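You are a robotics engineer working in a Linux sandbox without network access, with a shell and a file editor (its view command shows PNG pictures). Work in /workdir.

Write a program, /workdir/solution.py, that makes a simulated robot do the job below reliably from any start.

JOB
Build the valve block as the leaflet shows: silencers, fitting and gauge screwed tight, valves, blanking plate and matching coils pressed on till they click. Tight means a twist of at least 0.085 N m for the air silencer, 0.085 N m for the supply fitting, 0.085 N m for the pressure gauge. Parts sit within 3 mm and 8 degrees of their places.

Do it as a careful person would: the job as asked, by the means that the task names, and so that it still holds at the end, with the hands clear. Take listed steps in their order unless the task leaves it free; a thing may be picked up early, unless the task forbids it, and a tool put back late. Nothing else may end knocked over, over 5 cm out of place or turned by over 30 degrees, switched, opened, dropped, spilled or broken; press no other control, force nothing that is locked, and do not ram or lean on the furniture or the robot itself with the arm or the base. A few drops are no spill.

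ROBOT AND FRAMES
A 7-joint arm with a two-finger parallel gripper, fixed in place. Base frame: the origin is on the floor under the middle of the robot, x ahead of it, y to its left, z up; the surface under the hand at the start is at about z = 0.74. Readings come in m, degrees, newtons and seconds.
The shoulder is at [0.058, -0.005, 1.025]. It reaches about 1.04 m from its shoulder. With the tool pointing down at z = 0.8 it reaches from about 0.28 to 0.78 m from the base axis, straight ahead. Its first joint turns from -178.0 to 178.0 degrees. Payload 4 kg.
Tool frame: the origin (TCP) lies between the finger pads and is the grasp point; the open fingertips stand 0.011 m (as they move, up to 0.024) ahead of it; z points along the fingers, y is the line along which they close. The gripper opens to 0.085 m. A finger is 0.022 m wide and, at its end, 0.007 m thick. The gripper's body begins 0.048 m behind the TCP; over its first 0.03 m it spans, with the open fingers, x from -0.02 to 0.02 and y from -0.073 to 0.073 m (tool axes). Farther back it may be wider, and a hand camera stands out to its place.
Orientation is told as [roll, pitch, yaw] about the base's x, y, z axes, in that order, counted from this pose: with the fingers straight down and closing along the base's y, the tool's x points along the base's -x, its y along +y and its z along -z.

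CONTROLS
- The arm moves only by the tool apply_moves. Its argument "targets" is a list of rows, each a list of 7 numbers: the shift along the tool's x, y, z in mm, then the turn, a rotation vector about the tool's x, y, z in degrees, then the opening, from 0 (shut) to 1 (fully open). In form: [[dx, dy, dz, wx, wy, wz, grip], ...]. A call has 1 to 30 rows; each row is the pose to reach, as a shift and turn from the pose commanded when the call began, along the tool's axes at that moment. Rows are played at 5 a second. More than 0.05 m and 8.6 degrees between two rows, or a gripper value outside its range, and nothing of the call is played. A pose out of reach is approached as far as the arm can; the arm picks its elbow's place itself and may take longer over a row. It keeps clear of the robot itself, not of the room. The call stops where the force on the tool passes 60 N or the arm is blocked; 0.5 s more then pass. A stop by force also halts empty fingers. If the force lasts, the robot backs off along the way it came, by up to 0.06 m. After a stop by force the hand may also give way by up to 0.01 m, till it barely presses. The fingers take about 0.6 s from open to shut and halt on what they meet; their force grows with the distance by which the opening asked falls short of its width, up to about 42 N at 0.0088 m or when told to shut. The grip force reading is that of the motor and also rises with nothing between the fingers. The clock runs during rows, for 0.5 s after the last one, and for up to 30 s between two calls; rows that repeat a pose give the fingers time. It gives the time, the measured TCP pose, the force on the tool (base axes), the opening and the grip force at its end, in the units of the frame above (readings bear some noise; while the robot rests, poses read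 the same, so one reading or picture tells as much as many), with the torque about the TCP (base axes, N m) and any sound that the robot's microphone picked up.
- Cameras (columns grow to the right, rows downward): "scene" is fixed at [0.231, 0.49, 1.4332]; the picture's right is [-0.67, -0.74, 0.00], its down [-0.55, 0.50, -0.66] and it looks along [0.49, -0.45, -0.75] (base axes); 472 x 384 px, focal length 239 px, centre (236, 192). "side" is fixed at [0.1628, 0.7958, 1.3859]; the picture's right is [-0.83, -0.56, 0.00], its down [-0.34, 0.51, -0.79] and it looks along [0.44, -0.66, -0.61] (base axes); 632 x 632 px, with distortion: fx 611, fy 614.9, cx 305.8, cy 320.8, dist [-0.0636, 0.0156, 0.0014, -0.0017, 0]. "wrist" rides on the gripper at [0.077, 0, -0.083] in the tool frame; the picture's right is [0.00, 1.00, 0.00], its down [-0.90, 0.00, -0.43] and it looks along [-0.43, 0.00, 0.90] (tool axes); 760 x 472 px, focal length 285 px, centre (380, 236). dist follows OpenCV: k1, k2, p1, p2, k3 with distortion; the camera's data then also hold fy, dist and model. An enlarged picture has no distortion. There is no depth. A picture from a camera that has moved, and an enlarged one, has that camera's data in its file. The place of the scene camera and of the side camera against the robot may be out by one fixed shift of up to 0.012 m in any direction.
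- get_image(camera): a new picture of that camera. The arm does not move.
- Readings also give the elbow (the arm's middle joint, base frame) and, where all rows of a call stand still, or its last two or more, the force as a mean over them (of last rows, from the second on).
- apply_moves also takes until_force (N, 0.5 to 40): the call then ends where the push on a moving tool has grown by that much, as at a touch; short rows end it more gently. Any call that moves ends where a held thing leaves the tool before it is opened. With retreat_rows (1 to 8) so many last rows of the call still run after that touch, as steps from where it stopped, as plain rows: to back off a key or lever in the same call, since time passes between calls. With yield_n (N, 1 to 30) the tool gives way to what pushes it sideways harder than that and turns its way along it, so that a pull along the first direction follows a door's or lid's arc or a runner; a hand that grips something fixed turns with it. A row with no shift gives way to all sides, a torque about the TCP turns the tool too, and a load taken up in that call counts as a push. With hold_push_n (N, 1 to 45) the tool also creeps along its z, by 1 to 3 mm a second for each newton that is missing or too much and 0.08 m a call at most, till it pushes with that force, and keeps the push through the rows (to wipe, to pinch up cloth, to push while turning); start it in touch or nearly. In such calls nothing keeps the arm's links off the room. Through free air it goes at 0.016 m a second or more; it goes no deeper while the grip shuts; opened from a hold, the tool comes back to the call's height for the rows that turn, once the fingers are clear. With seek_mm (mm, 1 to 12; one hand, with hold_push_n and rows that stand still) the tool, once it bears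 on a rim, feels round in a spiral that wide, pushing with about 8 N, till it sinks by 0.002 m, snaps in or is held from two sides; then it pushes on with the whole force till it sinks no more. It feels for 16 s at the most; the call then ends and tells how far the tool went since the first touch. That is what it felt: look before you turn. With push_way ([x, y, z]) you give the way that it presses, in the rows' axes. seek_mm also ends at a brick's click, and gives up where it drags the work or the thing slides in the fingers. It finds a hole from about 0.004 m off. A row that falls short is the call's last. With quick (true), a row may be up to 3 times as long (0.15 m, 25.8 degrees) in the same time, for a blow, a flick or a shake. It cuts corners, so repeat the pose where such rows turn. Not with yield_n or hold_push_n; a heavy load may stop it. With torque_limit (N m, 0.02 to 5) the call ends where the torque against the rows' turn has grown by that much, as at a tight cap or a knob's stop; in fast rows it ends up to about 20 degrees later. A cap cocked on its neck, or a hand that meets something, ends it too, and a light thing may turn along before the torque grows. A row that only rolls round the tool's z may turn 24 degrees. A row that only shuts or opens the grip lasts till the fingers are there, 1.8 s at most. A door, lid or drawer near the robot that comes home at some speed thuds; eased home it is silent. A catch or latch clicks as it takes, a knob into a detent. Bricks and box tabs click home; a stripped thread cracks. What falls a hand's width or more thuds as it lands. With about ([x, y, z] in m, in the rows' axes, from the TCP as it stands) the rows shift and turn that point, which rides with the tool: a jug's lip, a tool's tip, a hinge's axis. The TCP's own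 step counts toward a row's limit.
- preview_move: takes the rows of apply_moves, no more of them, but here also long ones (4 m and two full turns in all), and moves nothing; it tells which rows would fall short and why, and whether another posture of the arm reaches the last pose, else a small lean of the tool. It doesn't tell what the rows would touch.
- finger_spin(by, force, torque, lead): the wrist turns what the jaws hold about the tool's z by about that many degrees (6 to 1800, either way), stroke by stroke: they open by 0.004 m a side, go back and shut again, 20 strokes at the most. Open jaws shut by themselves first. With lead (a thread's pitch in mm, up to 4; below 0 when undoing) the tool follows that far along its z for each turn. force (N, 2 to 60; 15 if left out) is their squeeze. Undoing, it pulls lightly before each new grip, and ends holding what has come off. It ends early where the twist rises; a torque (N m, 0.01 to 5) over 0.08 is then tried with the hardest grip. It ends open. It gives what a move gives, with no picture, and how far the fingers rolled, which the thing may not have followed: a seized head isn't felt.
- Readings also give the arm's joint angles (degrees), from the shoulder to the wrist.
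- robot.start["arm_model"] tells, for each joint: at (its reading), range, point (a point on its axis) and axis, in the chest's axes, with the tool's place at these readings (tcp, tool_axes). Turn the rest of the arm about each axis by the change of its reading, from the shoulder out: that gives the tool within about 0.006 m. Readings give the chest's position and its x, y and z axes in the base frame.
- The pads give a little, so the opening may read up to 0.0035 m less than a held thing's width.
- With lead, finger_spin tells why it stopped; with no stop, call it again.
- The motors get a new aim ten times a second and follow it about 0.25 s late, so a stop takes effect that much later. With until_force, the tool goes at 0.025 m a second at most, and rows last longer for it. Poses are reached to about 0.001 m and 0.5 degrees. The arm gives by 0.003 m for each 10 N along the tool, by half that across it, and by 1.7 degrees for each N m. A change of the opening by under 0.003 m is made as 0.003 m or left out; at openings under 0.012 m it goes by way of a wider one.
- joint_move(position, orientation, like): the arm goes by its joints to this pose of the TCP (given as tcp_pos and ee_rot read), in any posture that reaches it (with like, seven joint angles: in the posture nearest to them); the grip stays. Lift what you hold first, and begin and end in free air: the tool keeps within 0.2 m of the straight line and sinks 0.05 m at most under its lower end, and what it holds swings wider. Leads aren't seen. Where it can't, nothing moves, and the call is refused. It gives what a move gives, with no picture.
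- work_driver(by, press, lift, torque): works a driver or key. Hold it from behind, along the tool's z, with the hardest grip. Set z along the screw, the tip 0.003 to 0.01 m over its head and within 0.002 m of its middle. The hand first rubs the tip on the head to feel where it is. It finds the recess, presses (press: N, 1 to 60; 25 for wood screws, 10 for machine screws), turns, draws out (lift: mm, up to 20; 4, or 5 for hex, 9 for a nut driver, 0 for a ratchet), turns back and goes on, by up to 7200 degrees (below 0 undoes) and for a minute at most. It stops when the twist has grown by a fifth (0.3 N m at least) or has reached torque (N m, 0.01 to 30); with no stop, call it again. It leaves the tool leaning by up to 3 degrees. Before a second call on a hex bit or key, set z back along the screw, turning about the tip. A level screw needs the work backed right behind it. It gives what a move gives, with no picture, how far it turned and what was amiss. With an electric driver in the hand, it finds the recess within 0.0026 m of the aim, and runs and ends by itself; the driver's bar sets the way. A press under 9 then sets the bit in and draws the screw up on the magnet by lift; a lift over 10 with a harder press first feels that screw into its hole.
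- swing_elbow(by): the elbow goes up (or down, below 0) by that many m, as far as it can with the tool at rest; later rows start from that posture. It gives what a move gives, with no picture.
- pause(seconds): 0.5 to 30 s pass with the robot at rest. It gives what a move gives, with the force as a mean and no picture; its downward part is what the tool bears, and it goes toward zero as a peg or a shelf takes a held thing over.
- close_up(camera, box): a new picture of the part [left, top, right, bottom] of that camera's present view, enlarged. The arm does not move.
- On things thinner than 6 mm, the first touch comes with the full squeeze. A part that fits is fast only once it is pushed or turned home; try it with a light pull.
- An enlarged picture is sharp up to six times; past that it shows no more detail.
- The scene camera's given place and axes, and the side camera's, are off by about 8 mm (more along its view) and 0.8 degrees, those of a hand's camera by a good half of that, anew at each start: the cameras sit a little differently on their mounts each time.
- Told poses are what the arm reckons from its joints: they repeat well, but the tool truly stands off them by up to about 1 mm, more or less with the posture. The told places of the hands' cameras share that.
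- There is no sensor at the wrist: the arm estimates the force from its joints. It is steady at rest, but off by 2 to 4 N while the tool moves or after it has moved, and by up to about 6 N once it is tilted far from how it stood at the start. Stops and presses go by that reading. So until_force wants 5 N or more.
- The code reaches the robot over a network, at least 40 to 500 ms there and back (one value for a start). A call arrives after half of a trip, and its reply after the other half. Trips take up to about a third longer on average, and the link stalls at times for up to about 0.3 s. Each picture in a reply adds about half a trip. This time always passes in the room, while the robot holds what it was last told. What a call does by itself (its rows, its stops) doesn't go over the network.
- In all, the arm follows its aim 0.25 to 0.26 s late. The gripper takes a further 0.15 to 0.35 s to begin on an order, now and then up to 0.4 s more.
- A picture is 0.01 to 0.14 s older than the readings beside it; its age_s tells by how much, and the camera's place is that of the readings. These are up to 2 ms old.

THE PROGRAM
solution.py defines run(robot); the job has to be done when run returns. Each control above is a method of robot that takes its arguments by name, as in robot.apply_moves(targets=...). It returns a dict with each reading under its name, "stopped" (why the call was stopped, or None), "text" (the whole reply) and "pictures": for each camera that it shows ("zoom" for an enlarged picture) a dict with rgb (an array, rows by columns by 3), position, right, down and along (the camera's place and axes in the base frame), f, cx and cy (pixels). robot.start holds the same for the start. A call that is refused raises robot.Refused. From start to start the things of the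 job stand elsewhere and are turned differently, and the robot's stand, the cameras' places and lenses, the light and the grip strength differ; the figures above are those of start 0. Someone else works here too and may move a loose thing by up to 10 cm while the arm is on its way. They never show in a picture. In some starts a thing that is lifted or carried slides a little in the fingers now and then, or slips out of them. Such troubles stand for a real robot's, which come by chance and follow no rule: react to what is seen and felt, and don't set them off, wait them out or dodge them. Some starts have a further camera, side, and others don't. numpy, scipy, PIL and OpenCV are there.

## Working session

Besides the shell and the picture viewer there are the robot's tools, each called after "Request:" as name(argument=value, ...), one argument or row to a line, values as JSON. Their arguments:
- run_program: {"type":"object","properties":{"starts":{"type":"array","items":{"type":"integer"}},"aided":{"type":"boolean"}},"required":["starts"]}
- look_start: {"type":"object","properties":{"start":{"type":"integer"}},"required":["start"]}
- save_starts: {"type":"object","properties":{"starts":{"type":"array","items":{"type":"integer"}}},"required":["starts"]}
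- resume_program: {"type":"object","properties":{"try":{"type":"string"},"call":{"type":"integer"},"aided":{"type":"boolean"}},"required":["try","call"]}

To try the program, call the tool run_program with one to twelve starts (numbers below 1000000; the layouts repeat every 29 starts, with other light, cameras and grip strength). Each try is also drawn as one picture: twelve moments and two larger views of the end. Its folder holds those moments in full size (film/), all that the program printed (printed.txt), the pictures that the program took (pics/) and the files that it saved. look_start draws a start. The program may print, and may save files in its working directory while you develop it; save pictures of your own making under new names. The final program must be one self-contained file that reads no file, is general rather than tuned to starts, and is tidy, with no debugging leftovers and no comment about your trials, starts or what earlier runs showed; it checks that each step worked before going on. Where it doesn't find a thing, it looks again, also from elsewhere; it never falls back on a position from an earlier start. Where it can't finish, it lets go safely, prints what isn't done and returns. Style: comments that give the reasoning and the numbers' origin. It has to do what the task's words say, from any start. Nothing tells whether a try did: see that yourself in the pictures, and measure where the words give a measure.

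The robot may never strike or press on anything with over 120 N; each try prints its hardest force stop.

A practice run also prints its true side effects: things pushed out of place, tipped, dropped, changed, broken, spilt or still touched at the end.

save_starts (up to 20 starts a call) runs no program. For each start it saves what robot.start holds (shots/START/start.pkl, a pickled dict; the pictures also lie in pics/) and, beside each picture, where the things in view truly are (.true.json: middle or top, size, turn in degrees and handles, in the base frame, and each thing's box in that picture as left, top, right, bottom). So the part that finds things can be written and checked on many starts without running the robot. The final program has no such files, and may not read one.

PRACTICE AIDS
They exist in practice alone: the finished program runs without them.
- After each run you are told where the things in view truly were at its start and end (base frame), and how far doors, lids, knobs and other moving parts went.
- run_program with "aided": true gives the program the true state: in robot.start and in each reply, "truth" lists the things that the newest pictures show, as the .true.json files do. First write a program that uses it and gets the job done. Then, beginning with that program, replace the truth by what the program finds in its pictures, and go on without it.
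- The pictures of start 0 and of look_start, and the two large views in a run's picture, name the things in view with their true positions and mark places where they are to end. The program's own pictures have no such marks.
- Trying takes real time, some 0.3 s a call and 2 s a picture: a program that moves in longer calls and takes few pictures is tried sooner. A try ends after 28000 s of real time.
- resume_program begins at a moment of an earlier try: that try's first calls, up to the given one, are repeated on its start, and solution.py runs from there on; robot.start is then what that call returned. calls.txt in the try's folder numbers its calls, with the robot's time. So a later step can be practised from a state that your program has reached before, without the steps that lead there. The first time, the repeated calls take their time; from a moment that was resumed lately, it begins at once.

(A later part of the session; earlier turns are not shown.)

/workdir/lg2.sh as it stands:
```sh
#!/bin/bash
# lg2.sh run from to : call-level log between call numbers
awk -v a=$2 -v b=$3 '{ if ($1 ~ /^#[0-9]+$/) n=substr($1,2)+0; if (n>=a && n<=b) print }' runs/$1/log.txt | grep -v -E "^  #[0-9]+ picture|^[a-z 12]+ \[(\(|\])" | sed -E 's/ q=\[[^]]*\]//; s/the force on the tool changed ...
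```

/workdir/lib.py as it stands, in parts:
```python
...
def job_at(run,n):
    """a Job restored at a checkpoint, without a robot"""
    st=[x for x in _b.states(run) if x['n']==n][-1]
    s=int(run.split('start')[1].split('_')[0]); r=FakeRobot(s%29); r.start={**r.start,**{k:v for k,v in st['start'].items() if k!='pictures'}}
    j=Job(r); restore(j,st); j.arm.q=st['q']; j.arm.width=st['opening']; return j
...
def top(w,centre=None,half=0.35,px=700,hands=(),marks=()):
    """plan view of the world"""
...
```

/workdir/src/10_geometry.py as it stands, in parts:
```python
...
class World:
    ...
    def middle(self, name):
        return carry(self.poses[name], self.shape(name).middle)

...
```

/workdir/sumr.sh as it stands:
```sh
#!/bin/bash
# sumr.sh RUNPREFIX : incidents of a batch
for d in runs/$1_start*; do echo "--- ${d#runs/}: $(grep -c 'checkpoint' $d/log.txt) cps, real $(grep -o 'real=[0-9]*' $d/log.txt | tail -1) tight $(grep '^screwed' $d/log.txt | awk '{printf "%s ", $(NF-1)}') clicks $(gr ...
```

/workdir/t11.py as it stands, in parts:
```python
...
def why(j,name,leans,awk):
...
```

Request:
run_program(
  starts=[82,85,60,65,67,69,70,72,73,74],
  aided=false,
)

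```text
start 82: the program ran to its end; ended at 1734 s after 777 calls; force stops 0; side effects: none; picture: runs/019_start82/film.png
truly, at the start (base frame, m): valve manifold middle [0.748, 0.053, 0.756], turned -85.0 degrees; air silencer middle [0.768, 0.359, 0.748], turned 42.0 degrees; air silencer middle [0.638, 0.003, 0.748], turned -103.0 degrees; supply fitting middle [0.609, 0.26, 0.749], turned -144.0 degrees; pressure gauge middle [0.652, 0.395, 0.76], turned 156.0 degrees; blue valve middle [0.899, -0.22, 0.75], turned -31.0 degrees; red valve middle [0.617, -0.107, 0.75], turned 120.0 degrees; yellow valve middle [0.834, -0.356, 0.75], turned -158.0 degrees; blanking plate middle [0.598, 0.105, 0.752], turned 128.0 degrees; blue solenoid coil middle [0.591, -0.309, 0.753], turned 50.0 degrees; red solenoid coil middle [0.579, -0.226, 0.753], turned 121.0 degrees; yellow solenoid coil middle [0.65, -0.25, 0.753], turned -29.0 degrees; fitting holder middle [0.693, 0.31, 0.747], turned -90.0 degrees
truly, at the end (base frame, m): valve manifold middle [0.751, 0.052, 0.756], turned -85.0 degrees; air silencer middle [0.769, 0.164, 0.785], turned 8.0 degrees; air silencer middle [0.717, 0.16, 0.785], turned 95.0 degrees; supply fitting middle [0.721, 0.11, 0.782], turned 95.0 degrees; pressure gauge middle [0.771, 0.114, 0.79], turned 177.0 degrees; blue valve middle [0.752, 0.066, 0.797], turned -85.0 degrees; red valve middle [0.755, 0.026, 0.796], turned -85.0 degrees; yellow valve middle [0.758, -0.014, 0.796], turned -85.0 degrees; blanking plate middle [0.761, -0.054, 0.776], turned 95.0 degrees; blue solenoid coil middle [0.774, 0.067, 0.815], turned 115.0 degrees; red solenoid coil middle [0.777, 0.028, 0.815], turned 98.0 degrees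; yellow solenoid coil middle [0.78, -0.012, 0.815], turned 9.0 degrees; valve block leaflet middle [0.917, 0.07, 0.873], turned -90.0 degrees; valve holder middle [0.725, -0.195, 0.747], turned -89.0 degrees
The valve block is built.

start 85: the program ran to its end; ended at 1490 s after 674 calls; force stops 0; side effects: none; picture: runs/019_start85/film.png
truly, at the start (base frame, m): valve manifold middle [0.701, 0.012, 0.756], turned -89.0 degrees; air silencer middle [0.704, 0.36, 0.748], turned -52.0 degrees; air silencer middle [0.602, 0.046, 0.748], turned -149.0 degrees; supply fitting middle [0.726, 0.234, 0.749], turned 164.0 degrees; pressure gauge middle [0.543, 0.115, 0.76], turned 148.0 degrees; blue valve middle [0.579, -0.054, 0.75], turned 31.0 degrees; red valve middle [0.535, -0.418, 0.75], turned 142.0 degrees; yellow valve middle [0.493, -0.023, 0.75], turned -122.0 degrees; blanking plate middle [0.681, -0.254, 0.759], turned -86.0 degrees; blue solenoid coil middle [0.774, -0.287, 0.753], turned 133.0 degrees; red solenoid coil middle [0.517, -0.141, 0.753], turned 134.0 degrees; yellow solenoid coil middle [0.577, -0.18, 0.753], turned -53.0 degrees; fitting holder middle [0.643, 0.26, 0.747], turned -90.0 degrees
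truly, at the end (base frame, m): valve manifold middle [0.698, 0.003, 0.756], turned -89.0 degrees; air silencer middle [0.723, 0.113, 0.785], turned 93.0 degrees; air silencer middle [0.671, 0.113, 0.785], turned 31.0 degrees; supply fitting middle [0.672, 0.063, 0.782], turned 151.0 degrees; pressure gauge middle [0.722, 0.063, 0.79], turned 121.0 degrees; blue valve middle [0.7, 0.016, 0.796], turned -89.0 degrees; red valve middle [0.7, -0.024, 0.796], turned -89.0 degrees; yellow valve middle [0.701, -0.064, 0.796], turned -89.0 degrees; blanking plate middle [0.701, -0.104, 0.776], turned -89.0 degrees; blue solenoid coil middle [0.722, 0.016, 0.815], turned 106.0 degrees; red solenoid coil middle [0.722, -0.024, 0.815], turned 168.0 degrees; yellow solenoid coil middle [0.723, -0.064, 0.815], turned -50.0 degrees; valve holder middle [0.683, -0.276, 0.747], turned -86.0 degrees; valve block leaflet middle [0.864, 0.013, 0.873], turned -90.0 degrees
The valve block is built.

start 60: the program ran to its end; ended at 1329 s after 587 calls; force stops 0; side effects: none; picture: runs/019_start60/film.png
truly, at the start (base frame, m): valve manifold middle [0.673, 0.047, 0.756], turned -100.0 degrees; air silencer middle [0.696, 0.331, 0.748], turned -91.0 degrees; air silencer middle [0.535, 0.178, 0.748], turned 109.0 degrees; supply fitting middle [0.538, 0.076, 0.749], turned -130.0 degrees; pressure gauge middle [0.582, 0.381, 0.76], turned 79.0 degrees; blue valve middle [0.769, -0.409, 0.75], turned 20.0 degrees; red valve middle [0.53, -0.107, 0.75], turned -114.0 degrees; yellow valve middle [0.569, -0.194, 0.75], turned -2.0 degrees; blanking plate middle [0.531, -0.284, 0.752], turned 117.0 degrees; blue solenoid coil middle [0.527, 0.122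, 0.753], turned -111.0 degrees; red solenoid coil middle [0.539, 0.003, 0.753], turned 21.0 degrees; yellow solenoid coil middle [0.483, -0.212, 0.753], turned -85.0 degrees
truly, at the end (base frame, m): valve manifold middle [0.674, 0.047, 0.756], turned -100.0 degrees; air silencer middle [0.67, 0.16, 0.785], turned 25.0 degrees; air silencer middle [0.721, 0.15, 0.785], turned 110.0 degrees; supply fitting middle [0.661, 0.11, 0.782], turned 80.0 degrees; pressure gauge middle [0.71, 0.102, 0.79], turned -175.0 degrees; blue valve middle [0.679, 0.059, 0.797], turned -100.0 degrees; red valve middle [0.671, 0.02, 0.797], turned -100.0 degrees; yellow valve middle [0.664, -0.019, 0.797], turned -100.0 degrees; blanking plate middle [0.657, -0.059, 0.776], turned 80.0 degrees; blue solenoid coil middle [0.7, 0.056, 0.815], turned -145.0 degrees; red solenoid coil middle [0.693, 0.016, 0.815], turned 12.0 degrees; yellow solenoid coil middle [0.686, -0.023, 0.815], turned -67.0 degrees; valve block leaflet middle [0.861, 0.041, 0.873], turned -90.0 degrees; valve holder middle [0.678, -0.245, 0.747], turned -90.0 degrees; fitting holder middle [0.643, 0.26, 0.747], turned -90.0 degrees
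The valve block is built.

start 65: the program ran to its end; ended at 1338 s after 600 calls; force stops 0; side effects: none; picture: runs/019_start65/film.png
truly, at the start (base frame, m): valve manifold middle [0.666, 0.146, 0.756], turned -90.0 degrees; air silencer middle [0.541, 0.372, 0.748], turned -102.0 degrees; air silencer middle [0.496, 0.208, 0.748], turned -57.0 degrees; supply fitting middle [0.552, 0.283, 0.749], turned 127.0 degrees; pressure gauge middle [0.572, 0.199, 0.76], turned -15.0 degrees; blue valve middle [0.853, -0.155, 0.75], turned 42.0 degrees; red valve middle [0.545, -0.206, 0.75], turned -9.0 degrees; yellow valve middle [0.546, -0.104, 0.75], turned -169.0 degrees; blanking plate middle [0.76, -0.301, 0.752], turned -22.0 degrees; blue solenoid coil middle [0.568, 0.109, 0.753], turned 39.0 degrees; red solenoid coil middle [0.549, 0.035, 0.753], turned -6.0 degrees; yellow solenoid coil middle [0.547, -0.028, 0.753], turned 97.0 degrees; valve holder middle [0.678, -0.145, 0.747], turned -90.0 degrees; red module box middle [0.493, -0.585, 0.753], turned -88.0 degrees; blue module box middle [0.393, -0.585, 0.753], turned -92.0 degrees
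truly, at the end (base frame, m): valve manifold middle [0.666, 0.145, 0.756], turned -90.0 degrees; air silencer middle [0.693, 0.256, 0.785], turned 120.0 degrees; air silencer middle [0.641, 0.255, 0.785], turned 63.0 degrees; supply fitting middle [0.642, 0.205, 0.782], turned 30.0 degrees; pressure gauge middle [0.692, 0.206, 0.79], turned -156.0 degrees; blue valve middle [0.668, 0.159, 0.797], turned -90.0 degrees; red valve middle [0.668, 0.119, 0.797], turned -90.0 degrees; yellow valve middle [0.668, 0.079, 0.797], turned -90.0 degrees; blanking plate middle [0.668, 0.039, 0.776], turned 90.0 degrees; blue solenoid coil middle [0.69, 0.159, 0.815], turned 0.0 degrees; red solenoid coil middle [0.69, 0.119, 0.815], turned 13.0 degrees; yellow solenoid coil middle [0.69, 0.079, 0.815], turned 106.0 degrees; valve block leaflet middle [0.852, 0.202, 0.873], turned -85.0 degrees; valve holder middle [0.678, -0.145, 0.747], turned -90.0 degrees; fitting holder middle [0.643, 0.36, 0.747], turned -90.0 degrees
The valve block is built.

start 67: the program ran to its end; ended at 1362 s after 619 calls; force stops 0; side effects: none; picture: runs/019_start67/film.png
truly, at the start (base frame, m): valve manifold middle [0.476, 0.198, 0.756], turned -78.0 degrees; air silencer middle [0.623, 0.322, 0.748], turned 155.0 degrees; air silencer middle [0.424, 0.382, 0.748], turned 54.0 degrees; supply fitting middle [0.586, 0.221, 0.749], turned -118.0 degrees; pressure gauge middle [0.592, 0.511, 0.755], turned 91.0 degrees; blue valve middle [0.484, 0.006, 0.75], turned -6.0 degrees; red valve middle [0.437, -0.121, 0.75], turned 167.0 degrees; yellow valve middle [0.607, 0.069, 0.75], turned -132.0 degrees; blanking plate middle [0.499, -0.137, 0.752], turned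 -2.0 degrees; blue solenoid coil middle [0.551, -0.243, 0.753], turned 77.0 degrees; red solenoid coil middle [0.638, -0.238, 0.753], turned 18.0 degrees; yellow solenoid coil middle [0.391, -0.021, 0.753], turned 0.0 degrees; valve holder middle [0.578, -0.095, 0.747], turned -90.0 degrees
truly, at the end (base frame, m): valve manifold middle [0.474, 0.198, 0.756], turned -80.0 degrees; air silencer middle [0.482, 0.311, 0.785], turned -169.0 degrees; air silencer middle [0.431, 0.302, 0.785], turned 132.0 degrees; supply fitting middle [0.439, 0.253, 0.782], turned 41.0 degrees; pressure gauge middle [0.489, 0.262, 0.79], turned 164.0 degrees; blue valve middle [0.473, 0.211, 0.796], turned -80.0 degrees; red valve middle [0.48, 0.172, 0.796], turned -80.0 degrees; yellow valve middle [0.487, 0.132, 0.796], turned -80.0 degrees; blanking plate middle [0.494, 0.093, 0.776], turned 100.0 degrees; blue solenoid coil middle [0.495, 0.215, 0.815], turned 144.0 degrees; red solenoid coil middle [0.502, 0.176, 0.815], turned 54.0 degrees; yellow solenoid coil middle [0.509, 0.136, 0.815], turned 41.0 degrees; valve holder middle [0.578, -0.095, 0.747], turned -90.0 degrees; valve block leaflet middle [0.776, 0.179, 0.873], turned -90.0 degrees
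The valve block is built.

start 69: the program ran to its end; ended at 1305 s after 559 calls; force stops 0; side effects: none; picture: runs/019_start69/film.png
truly, at the start (base frame, m): valve manifold middle [0.655, 0.21, 0.756], turned -89.0 degrees; air silencer middle [0.506, 0.377, 0.748], turned 12.0 degrees; air silencer middle [0.723, 0.527, 0.748], turned 173.0 degrees; supply fitting middle [0.607, 0.391, 0.749], turned 157.0 degrees; pressure gauge middle [0.512, 0.278, 0.76], turned 10.0 degrees; blue valve middle [0.56, 0.09, 0.75], turned -171.0 degrees; red valve middle [0.489, -0.195, 0.75], turned 92.0 degrees; yellow valve middle [0.712, -0.054, 0.773], turned 162.0 degrees; blanking plate middle [0.465, 0.101, 0.752], turned 65.0 degrees; blue solenoid coil middle [0.714, -0.133, 0.753], turned -159.0 degrees; red solenoid coil middle [0.477, -0.107, 0.753], turned 31.0 degrees; yellow solenoid coil middle [0.519, 0.186, 0.753], turned -50.0 degrees; fitting holder middle [0.606, 0.466, 0.747], turned -95.0 degrees
truly, at the end (base frame, m): valve manifold middle [0.656, 0.21, 0.756], turned -90.0 degrees; air silencer middle [0.683, 0.32, 0.785], turned 125.0 degrees; air silencer middle [0.631, 0.32, 0.785], turned 60.0 degrees; supply fitting middle [0.631, 0.27, 0.782], turned 31.0 degrees; pressure gauge middle [0.681, 0.27, 0.79], turned -125.0 degrees; blue valve middle [0.658, 0.223, 0.796], turned -90.0 degrees; red valve middle [0.658, 0.183, 0.796], turned -90.0 degrees; yellow valve middle [0.658, 0.143, 0.797], turned -90.0 degrees; blanking plate middle [0.658, 0.103, 0.776], turned 90.0 degrees; blue solenoid coil middle [0.68, 0.223, 0.815], turned -135.0 degrees; red solenoid coil middle [0.68, 0.183, 0.815],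 turned 61.0 degrees; yellow solenoid coil middle [0.68, 0.143, 0.815], turned -75.0 degrees; valve holder middle [0.628, -0.045, 0.747], turned -90.0 degrees; valve block leaflet middle [0.818, 0.224, 0.873], turned -90.0 degrees; fitting holder middle [0.604, 0.466, 0.747], turned -95.0 degrees
The valve block is built.

start 70: the program ran to its end; ended at 984 s after 461 calls; force stops 0; side effects: none; picture: runs/019_start70/film.png
truly, at the start (base frame, m): valve manifold middle [0.592, 0.34, 0.756], turned -91.0 degrees; air silencer middle [0.523, 0.667, 0.748], turned 162.0 degrees; air silencer middle [0.473, 0.681, 0.748], turned -7.0 degrees; supply fitting middle [0.434, 0.544, 0.749], turned -77.0 degrees; pressure gauge middle [0.485, 0.398, 0.76], turned 9.0 degrees; blue valve middle [0.42, 0.312, 0.75], turned -175.0 degrees; red valve middle [0.723, -0.066, 0.75], turned 74.0 degrees; yellow valve middle [0.659, 0.031, 0.755], turned -12.0 degrees; blanking plate middle [0.498, 0.14, 0.752], turned -176.0 degrees; blue solenoid coil middle [0.642, -0.12, 0.753], turned 69.0 degrees; red solenoid coil middle [0.496, -0.001, 0.753], turned -88.0 degrees; yellow solenoid coil middle [0.409, -0.028, 0.753], turned -52.0 degrees; valve block leaflet middle [0.774, 0.344, 0.873], turned -90.0 degrees; fitting holder middle [0.543, 0.56, 0.747], turned -90.0 degrees; valve holder middle [0.6, 0.047, 0.747], turned -99.0 degrees
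truly, at the end (base frame, m): valve manifold middle [0.592, 0.34, 0.756], turned -92.0 degrees; air silencer middle [0.542, 0.627, 0.748], turned -109.0 degrees; air silencer middle [0.623, 0.449, 0.785], turned 61.0 degrees; supply fitting middle [0.434, 0.544, 0.749], turned -77.0 degrees; pressure gauge middle [0.485, 0.398, 0.76], turned 9.0 degrees; blue valve middle [0.42, 0.312, 0.75], turned -175.0 degrees; red valve middle [0.723, -0.066, 0.75], turned 74.0 degrees; yellow valve middle [0.659, 0.031, 0.755], turned -12.0 degrees; blanking plate middle [0.498, 0.14, 0.752], turned -176.0 degrees; blue solenoid coil middle [0.642, -0.12, 0.753], turned 69.0 degrees; red solenoid coil middle [0.496, -0.001, 0.753], turned -88.0 degrees; yellow solenoid coil middle [0.409, -0.028, 0.753], turned -52.0 degrees; fitting holder middle [0.543, 0.559, 0.747], turned -90.0 degrees; valve block leaflet middle [0.774, 0.344, 0.873], turned -90.0 degrees
Giving up: the silencer 2 could not be fitted (there is no room to take the silencer 2).
Not done: silencer 2, fitting, gauge, blue valve, red valve, yellow valve, plate, blue coil, red coil, yellow coil

start 72: the program ran to its end; ended at 1373 s after 591 calls; force stops 0; side effects: none; picture: runs/019_start72/film.png
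truly, at the start (base frame, m): valve manifold middle [0.586, 0.02, 0.756], turned -90.0 degrees; air silencer middle [0.47, 0.154, 0.748], turned 146.0 degrees; air silencer middle [0.423, 0.273, 0.748], turned 148.0 degrees; supply fitting middle [0.392, -0.001, 0.749], turned 96.0 degrees; pressure gauge middle [0.67, 0.31, 0.76], turned 161.0 degrees; blue valve middle [0.469, -0.41, 0.75], turned 119.0 degrees; red valve middle [0.69, -0.359, 0.75], turned 176.0 degrees; yellow valve middle [0.49, -0.179, 0.75], turned 134.0 degrees; blanking plate middle [0.463, 0.035, 0.752], turned -45.0 degrees; blue solenoid coil middle [0.428, -0.089, 0.753], turned -62.0 degrees; red solenoid coil middle [0.445, -0.324, 0.753], turned -32.0 degrees; yellow solenoid coil middle [0.494, -0.314, 0.753], turned -110.0 degrees; valve holder middle [0.578, -0.245, 0.747], turned -90.0 degrees
truly, at the end (base frame, m): valve manifold middle [0.585, 0.019, 0.756], turned -90.0 degrees; air silencer middle [0.559, 0.129, 0.785], turned 4.0 degrees; air silencer middle [0.611, 0.129, 0.785], turned 5.0 degrees; supply fitting middle [0.56, 0.079, 0.782], turned 91.0 degrees; pressure gauge middle [0.61, 0.079, 0.79], turned 93.0 degrees; blue valve middle [0.586, 0.032, 0.797], turned -90.0 degrees; red valve middle [0.587, -0.008, 0.796], turned -90.0 degrees; yellow valve middle [0.587, -0.048, 0.796], turned -90.0 degrees; blanking plate middle [0.587, -0.088, 0.776], turned -90.0 degrees; blue solenoid coil middle [0.608, 0.032, 0.815], turned -31.0 degrees; red solenoid coil middle [0.609, -0.008, 0.815], turned -1.0 degrees; yellow solenoid coil middle [0.609, -0.048, 0.815], turned -81.0 degrees; valve block leaflet middle [0.761, 0.048, 0.873], turned -88.0 degrees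; valve holder middle [0.578, -0.245, 0.747], turned -90.0 degrees
The valve block is built.

start 73: the program ran to its end; ended at 1319 s after 581 calls; force stops 0; side effects: none; picture: runs/019_start73/film.png
truly, at the start (base frame, m): valve manifold middle [0.595, 0.203, 0.756], turned -92.0 degrees; air silencer middle [0.51, 0.286, 0.748], turned 18.0 degrees; air silencer middle [0.443, 0.179, 0.748], turned -28.0 degrees; supply fitting middle [0.473, 0.07, 0.749], turned 110.0 degrees; pressure gauge middle [0.552, 0.554, 0.76], turned 31.0 degrees; blue valve middle [0.773, -0.155, 0.75], turned -5.0 degrees; red valve middle [0.455, -0.087, 0.75], turned -84.0 degrees; yellow valve middle [0.467, -0.245, 0.75], turned -42.0 degrees; blanking plate middle [0.418, 0.082, 0.752], turned -6.0 degrees; blue solenoid coil middle [0.679, -0.15, 0.753], turned -2.0 degrees; red solenoid coil middle [0.573, -0.253, 0.753], turned 25.0 degrees; yellow solenoid coil middle [0.472, 0.009, 0.753], turned 70.0 degrees; valve holder middle [0.578, -0.095, 0.747], turned -90.0 degrees; valve block leaflet middle [0.767, 0.155, 0.873], turned -90.0 degrees
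truly, at the end (base frame, m): valve manifold middle [0.595, 0.204, 0.756], turned -92.0 degrees; air silencer middle [0.626, 0.313, 0.785], turned 61.0 degrees; air silencer middle [0.574, 0.315, 0.785], turned 154.0 degrees; supply fitting middle [0.572, 0.265, 0.782], turned 118.0 degrees; pressure gauge middle [0.622, 0.263, 0.79], turned -129.0 degrees; blue valve middle [0.597, 0.217, 0.797], turned -92.0 degrees; red valve middle [0.596, 0.177, 0.797], turned -92.0 degrees; yellow valve middle [0.595, 0.137, 0.797], turned -92.0 degrees; blanking plate middle [0.593, 0.097, 0.776], turned -92.0 degrees; blue solenoid coil middle [0.619, 0.216, 0.815], turned 56.0 degrees; red solenoid coil middle [0.618, 0.177, 0.815], turned 82.0 degrees; yellow solenoid coil middle [0.617, 0.136, 0.815], turned 116.0 degrees; valve holder middle [0.578, -0.096, 0.747], turned -90.0 degrees; valve block leaflet middle [0.767, 0.155, 0.873], turned -90.0 degrees
The valve block is built.

start 74: the program ran to its end; ended at 1275 s after 554 calls; force stops 0; side effects: none; picture: runs/019_start74/film.png
truly, at the start (base frame, m): valve manifold middle [0.699, 0.179, 0.756], turned -87.0 degrees; air silencer middle [0.617, 0.523, 0.748], turned -57.0 degrees; air silencer middle [0.606, 0.16, 0.748], turned 147.0 degrees; supply fitting middle [0.545, 0.163, 0.749], turned 152.0 degrees; pressure gauge middle [0.538, 0.292, 0.76], turned 13.0 degrees; blue valve middle [0.846, -0.174, 0.75], turned -168.0 degrees; red valve middle [0.636, -0.181, 0.779], turned 30.0 degrees; yellow valve middle [0.661, -0.025, 0.779], turned -86.0 degrees; blanking plate middle [0.571, -0.005, 0.752], turned -160.0 degrees; blue solenoid coil middle [0.51, -0.093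, 0.753], turned -53.0 degrees; red solenoid coil middle [0.657, -0.285, 0.753], turned 9.0 degrees; yellow solenoid coil middle [0.601, 0.067, 0.753], turned -156.0 degrees; fitting holder middle [0.643, 0.41, 0.747], turned -90.0 degrees
truly, at the end (base frame, m): valve manifold middle [0.699, 0.179, 0.756], turned -89.0 degrees; air silencer middle [0.724, 0.29, 0.785], turned 92.0 degrees; air silencer middle [0.672, 0.288, 0.785], turned 61.0 degrees; supply fitting middle [0.673, 0.238, 0.782], turned 122.0 degrees; pressure gauge middle [0.723, 0.24, 0.79], turned 164.0 degrees; blue valve middle [0.701, 0.192, 0.797], turned -89.0 degrees; red valve middle [0.702, 0.152, 0.796], turned -89.0 degrees; yellow valve middle [0.702, 0.112, 0.797], turned -89.0 degrees; blanking plate middle [0.703, 0.072, 0.776], turned -89.0 degrees; blue solenoid coil middle [0.723, 0.192, 0.815], turned -79.0 degrees; red solenoid coil middle [0.724, 0.153, 0.815], turned 46.0 degrees; yellow solenoid coil middle [0.725, 0.113, 0.815], turned -164.0 degrees; valve block leaflet middle [0.867, 0.17, 0.873], turned -90.0 degrees; valve holder middle [0.666, -0.094, 0.747], turned -86.0 degrees; fitting holder middle [0.643, 0.41, 0.747], turned -90.0 degrees
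The valve block is built.
```

```bash
cd /workdir && ./sumr.sh 019 | cut -c1-520; f(){ sed -n "$2,$3p" runs/019_start$1/log.txt | grep -v picture | sed 's/ q=\[[^]]*\]//; s/ gf=[0-9.]*//; s/apply_moves */am /; s/joint_move */jm /; s/ F=\[[^]]*\]//' | cut -c1-170; echo ...; }; grep -n "== \|TROUBLE" runs/019_start70/log.txt | head -24 | cut -c1-150
```

```text
--- 019_start60: 21 cps, real real=1596 tight 2 2 2 2  clicks 6

--- 019_start65: 22 cps, real real=1611 tight 2 2 2 2  clicks 7
632:felt 6.3 [-1.7 -1.5];
--- 019_start67: 22 cps, real real=1654 tight 2 2 2 2  clicks 7
389:felt -0.8 [0.7 0.6];
--- 019_start69: 20 cps, real real=1627 tight 2 2 2 2  clicks 7
412:felt 4.9 [2.1 0.5];
--- 019_start70: 16 cps, real real=1630 tight 2  clicks 0
155:TROUBLE the silencer 2 slipped out of the fingers;173:TROUBLE there is no room to take the silencer 2;188:TROUBLE there is no room to take the silencer 2;257:TROUBLE there is no room to take the silencer 2;272:TROUBLE there is no room to take the silencer 2;334:TROUBLE there is no room to take the silencer 2;349:TROUBLE there is no room to take the silencer 2;411:TROUBLE there is no room to take the silencer 2;426:TROUBLE there is no room to take the silencer 2;488:TROUBLE there is no room to take the silencer 
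--- 019_start72: 21 cps, real real=1654 tight 2 2 2 2  clicks 7
415:hold blue valve SLID 0.62 0.94 0.87 [1.9 0.8 0. ] [-2.2  0.3  5.6] [ 0.  -2.5 -0. ];459:felt 5.9 [-1.8 -0.5];643:hold plate SLID 0.61 0.97 0.73 [ 2.  -0.2  0. ] [-0.7  0.3 -1.7] [-0. 11.  0.];645:TROUBLE the plate has slid too far in the fingers;647:== set down None;
--- 019_start73: 20 cps, real real=1631 tight 2 2 2 2  clicks 7
103:felt 1.3 [ 4.5 -3.2];285:felt 4.6 [ 1.4 -0.6];511:hold red valve SLID 0.62 1.0 0.86 [ 2.3 -3.1  0. ] [-5.1  0.4  7.1] [-0.  -3.1 -0. ];
--- 019_start74: 19 cps, real real=1585 tight 2 2 2 2  clicks 7
190:TROUBLE the silencer 2 is not as it was;
--- 019_start82: 29 cps, real real=1898 tight 2 2 2 2  clicks 7
150:TROUBLE the silencer 1 slipped out of the fingers;209:TROUBLE the silencer 1 slipped out of the fingers;250:felt 4.5 [ 1.2 -2.8];390:TROUBLE the fitting is not as it was;440:felt -2.9 [0.6 0.7];782:hold red valve SLID 0.45 0.93 0.86 [0.4 1.  0. ] [-0.2  1.   6.6] [ 0.1 -0.2 -0. ];858:felt 0.0 [-3.  -3.5];
--- 019_start85: 24 cps, real real=1836 tight 2 2 2 2  clicks 7
143:felt 6.0 [-2.3 -8.3];280:TROUBLE the fitting slipped out of the fingers;461:TROUBLE the blue valve is not as it was;607:felt 0.8 [ 1.4 -0.8];721:hold yellow valve SLID 0.53 0.93 0.78 [-0.1 -0.3 -0. ] [ 0.4 -0.6  8.5] [ 0.  -0.6  0. ];
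63:== checkpoint 50 silencer 1
70:== at silencer 1 [0.4739 0.6788 0.7482] 94
71:== move silencer 1 -> fitting holder cost 1.4 lean 60 w 16 [0.513  0.5284 0.7468]
97:== checkpoint 75 silencer 1
103:== at silencer 1 [0.5125 0.528  0.7679] 0
104:== move silencer 1 -> manifold cost 0.2 lean 0 w 16 [0.6221 0.448  0.7633]
135:== checkpoint 101 silencer 2
143:== at silencer 2 [0.5224 0.6661 0.7484] 94
144:== move silencer 2 -> None cost 1.6 lean 120 w 16 [ 0.5325 -0.1683  0.75  ]
155:TROUBLE the silencer 2 slipped out of the fingers
165:== checkpoint 123 silencer 2
172:== at silencer 2 [0.5424 0.6214 0.7485] 94
173:TROUBLE there is no room to take the silencer 2
181:== checkpoint 133 silencer 2
187:== at silencer 2 [0.5435 0.6214 0.7482] 94
188:TROUBLE there is no room to take the silencer 2
196:== checkpoint 142 silencer 2
256:== at silencer 2 [0.5432 0.6217 0.7448] 92
257:TROUBLE there is no room to take the silencer 2
265:== checkpoint 191 silencer 2
271:== at silencer 2 [0.5435 0.6219 0.7459] 94
272:TROUBLE there is no room to take the silencer 2
280:== checkpoint 200 silencer 2
333:== at silencer 2 [0.5436 0.6215 0.7482] 94
```

```bash
cd /workdir && ./lg2.sh 019_start70 106 118 170; grep -n "heard\|pressed" runs/019_start60/log.txt | sed 's/ p=.*q=\[[^]]*\]//' | cut -c1-150; cat > t27.py <<'E'
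from t11 import *
j=job_at('019_start70',133); name='silencer 2'
why(j,name,(0,30,45,60,75,90,105,120,135,150,180),True)
cv2.imwrite('v/a.png',np.hstack([top(j.world,j.world.middle(name),0.12,500),top(job_at('019_start70',101).world,(0.55,0.25),0.55,500)]))
E
python3 t27.py | tr '\n' ' ' | sed 's/  */ /g' | cut -c1-2500
```

```text
 #106 t=281.8 jm p=[0.4871, 0.5956, 0.9776] r=[-17.0, -16.9, 125.0] F=[-0.1, 3.6, 0.9] w=23.9 err[ 0.5 -0. -0.1] 
== at silencer 2 [0.5224 0.6661 0.7484] 94
== move silencer 2 -> None cost 1.6 lean 120 w 16 [ 0.5325 -0.1683 0.75 ]
 #108 t=285.7 am 4 p=[0.4867, 0.5959, 0.9778] r=[-17.1, -16.9, 125.1] F=[-0.1, 3.7, 0.8] w=27.9 err[0.1 0.3 0.1] 
 #109 t=288.6 jm p=[0.5175, 0.6523, 0.8081] r=[0.0, -26.1, 71.5] F=[1.4, 2.0, -0.5] w=27.9 err[-0.3 0.1 -0.6] 
pre-grasp silencer 2 1.0 1.0 [-0.7 0.8 0. 0. -0. -0.1]
 #111 t=289.8 am 1 p=[0.5195, 0.6622, 0.7883] r=[0.0, -26.2, 71.5] F=[-0.5, 2.8, 1.3] w=27.9 err[-0.7 -0.2 -0.2] 
 #112 t=291.3 am 1 {'until_force': 10} p=[0.5239, 0.6719, 0.7682] r=[0.0, -26.2, 71.5] F=[0.5, 1.4, 0.5] w=27.9 err[ 0.6 0.2 -0.1] 
 #113 t=293.1 am 4 p=[0.5237, 0.6718, 0.7681] r=[0.0, -26.2, 71.5] F=[0.2, 1.4, 0.0] w=15.6 err[ 0.4 0.1 -0.2] 
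 #114 t=294.3 am 3 p=[0.5232, 0.6723, 0.7982] r=[0.0, -26.1, 71.5] F=[0.9, 2.2, 0.0] w=15.6 err[-0.1 0.6 -0.1] 
 #115 t=295.7 jm p=[0.5225, 0.6728, 0.8402] r=[0.0, -26.1, 71.5] F=[0.1, 2.8, 0.4] w=15.6 err[-0.5 0.5 -0.2] 
 #116 t=297.1 jm p=[0.5326, 0.643, 0.8415] r=[-0.3, -25.7, 70.5] F=[1.2, 0.4, 0.2] w=0.0 err[ 5.1 134.3 1.1] stopped: the held thing left the tool
TROUBLE the silencer 2 slipped out of the fingers
 #117 t=298.4 am 4 p=[0.5309, 0.6448, 0.8416] r=[-0.1, -25.7, 70.6] F=[1.2, 1.8, 0.6] w=0.0 err[-1.7 1.8 0.1] 
 #118 t=300.2 am 4 p=[0.5309, 0.6448, 0.8416] r=[-0.1, -25.7, 70.7] F=[1.2, 1.7, 0.5] w=12.0 err[-1.7 1.8 0.1] 
493:pressed blue valve 22 3.8 [-5.1 -1.2 20.1] False
494:  #362 t=987.4 joint_move   heard: snap
566:pressed red valve 22 3.8 [-7.9  1.1 21.4] False
568:  #415 t=1075.3 apply_moves 11 {'hold_push_n': 32, 'push_way': [0.0017453283658983088, -0.0034906460986589443, 0.9999923845803572]} heard: snap
569:pressed red valve 32 -8.4 [-8.3  0.2 31.9] True
646:pressed yellow valve 22 4.5 [-7.1  2.2 20.3] False
648:  #473 t=1168.7 apply_moves 11 {'hold_push_n': 32, 'push_way': [-0.003490651415223732, -0.006981217765734763, 0.9999695385116513]} heard: snap
649:pressed yellow valve 32 -8.5 [-9.8  2.2 30. ] True
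686:  #500 t=1209.1 apply_moves 11 {'hold_push_n': 22, 'push_way': [-0.0010719550579269463, -0.0012816660609008864, 0.9999986041198339]} heard: snap
687:pressed plate 22 -0.1 [-8.8  1.7 22.2] True
721:  #524 t=1242.2 apply_moves 11 {'hold_push_n': 22, 'push_way': [3.6502367101496236e-07, -3.053432026179936e-06, 0.9999999999924241]} heard: snap
722:pressed blue coil 22 -0.5 [-8.1 -0.6 21.7] True
756:  #548 t=1275.8 apply_moves 11 {'hold_push_n': 22, 'push_way': [-0.0, -0.00523596383141958, 0.9999862922474267]} heard: snap
757:pressed red coil 22 -0.0 [-7.7  0.1 19.9] True
793:  #574 t=1312.8 apply_moves 11 {'hold_push_n': 22, 'push_way': [9.269855336013599e-06, 3.069338689315467e-06, 0.9999999999266973]} heard: snap
794:pressed yellow coil 22 -0.4 [-9.6  1.  21.2] True
 (16, 45, 0) ['reach14'] (16, 45, 16) ['reach12'] (16, 45, 32) ['reach12'] (16, 60, 0) ['reach18'] (16, 60, 16) ['reach12'] (16, 60, 32) ['reach12'] (16, 75, 0) ['reach14', 'room4'] (16, 75, 16) ['reach12'] (16, 75, 32) ['reach10', 'room2'] (16, 90, 0) ['reach12', 'room6'] (16, 90, 16) ['reach10', 'room2'] (16, 90, 32) ['reach10', 'room2'] (16, 105, 0) ['reach10', 'room8'] (16, 105, 16) ['reach8', 'room4'] (16, 105, 32) ['reach8', 'room4'] (16, 120, 0) ['reach10', 'room8'] (16, 120, 16) ['reach6', 'room6'] (16, 120, 32) ['reach4', 'room4', 'self4'] (16, 135, 0) ['reach8', 'room10'] (16, 135, 16) ['reach4', 'room8'] (16, 135, 32) ['reach2', 'self10'] (16, 150, 0) ['reach4', 'room6'] (16, 150, 16) ['reach4', 'room2', 'self6'] (16, 150, 32) ['self12'] (18, 45, 0) ['reach14'] (18, 45, 16) ['reach12'] (18, 45, 32) ['reach12'] (18, 60, 0) ['reach16', 'room2'] (18, 60, 16) ['reach12'] (18, 60, 32) ['reach12'] (18, 75, 0) ['reach12', 'room6'] (18, 75, 16) ['reach12'] (18, 75, 32) ['reach10', 'room2'] (18, 90, 0) ['reach12',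 'room6'] (18, 90, 16) ['reach10', 'room2'] (18, 90, 32) ['reach10', 'room2'] (18, 105, 0) ['reach10', 'room8'] (18, 105, 16) ['reach8', 'room4'] (18, 105, 32) ['reach6', 'room6'] (18, 120, 0) ['reach8', 'room10'] (18, 120, 16) ['reach6', 'room6'] (18, 120, 32) ['reach6', 'room6'] (18, 135, 0) ['reach8', 'room10'] (18, 135, 16) ['reach4', 'room8'] (18, 135, 32) ['reach6', 'room6'] (18, 150, 0) ['reach4', 'room6'] (18, 150, 16) ['reach6', 'room6'] (18, 150, 32) ['reach6', 'room6'] (42, 90, 0) ['reach30', 'room24'] (42, 90, 16) ['reach60', 'room48'] 
```

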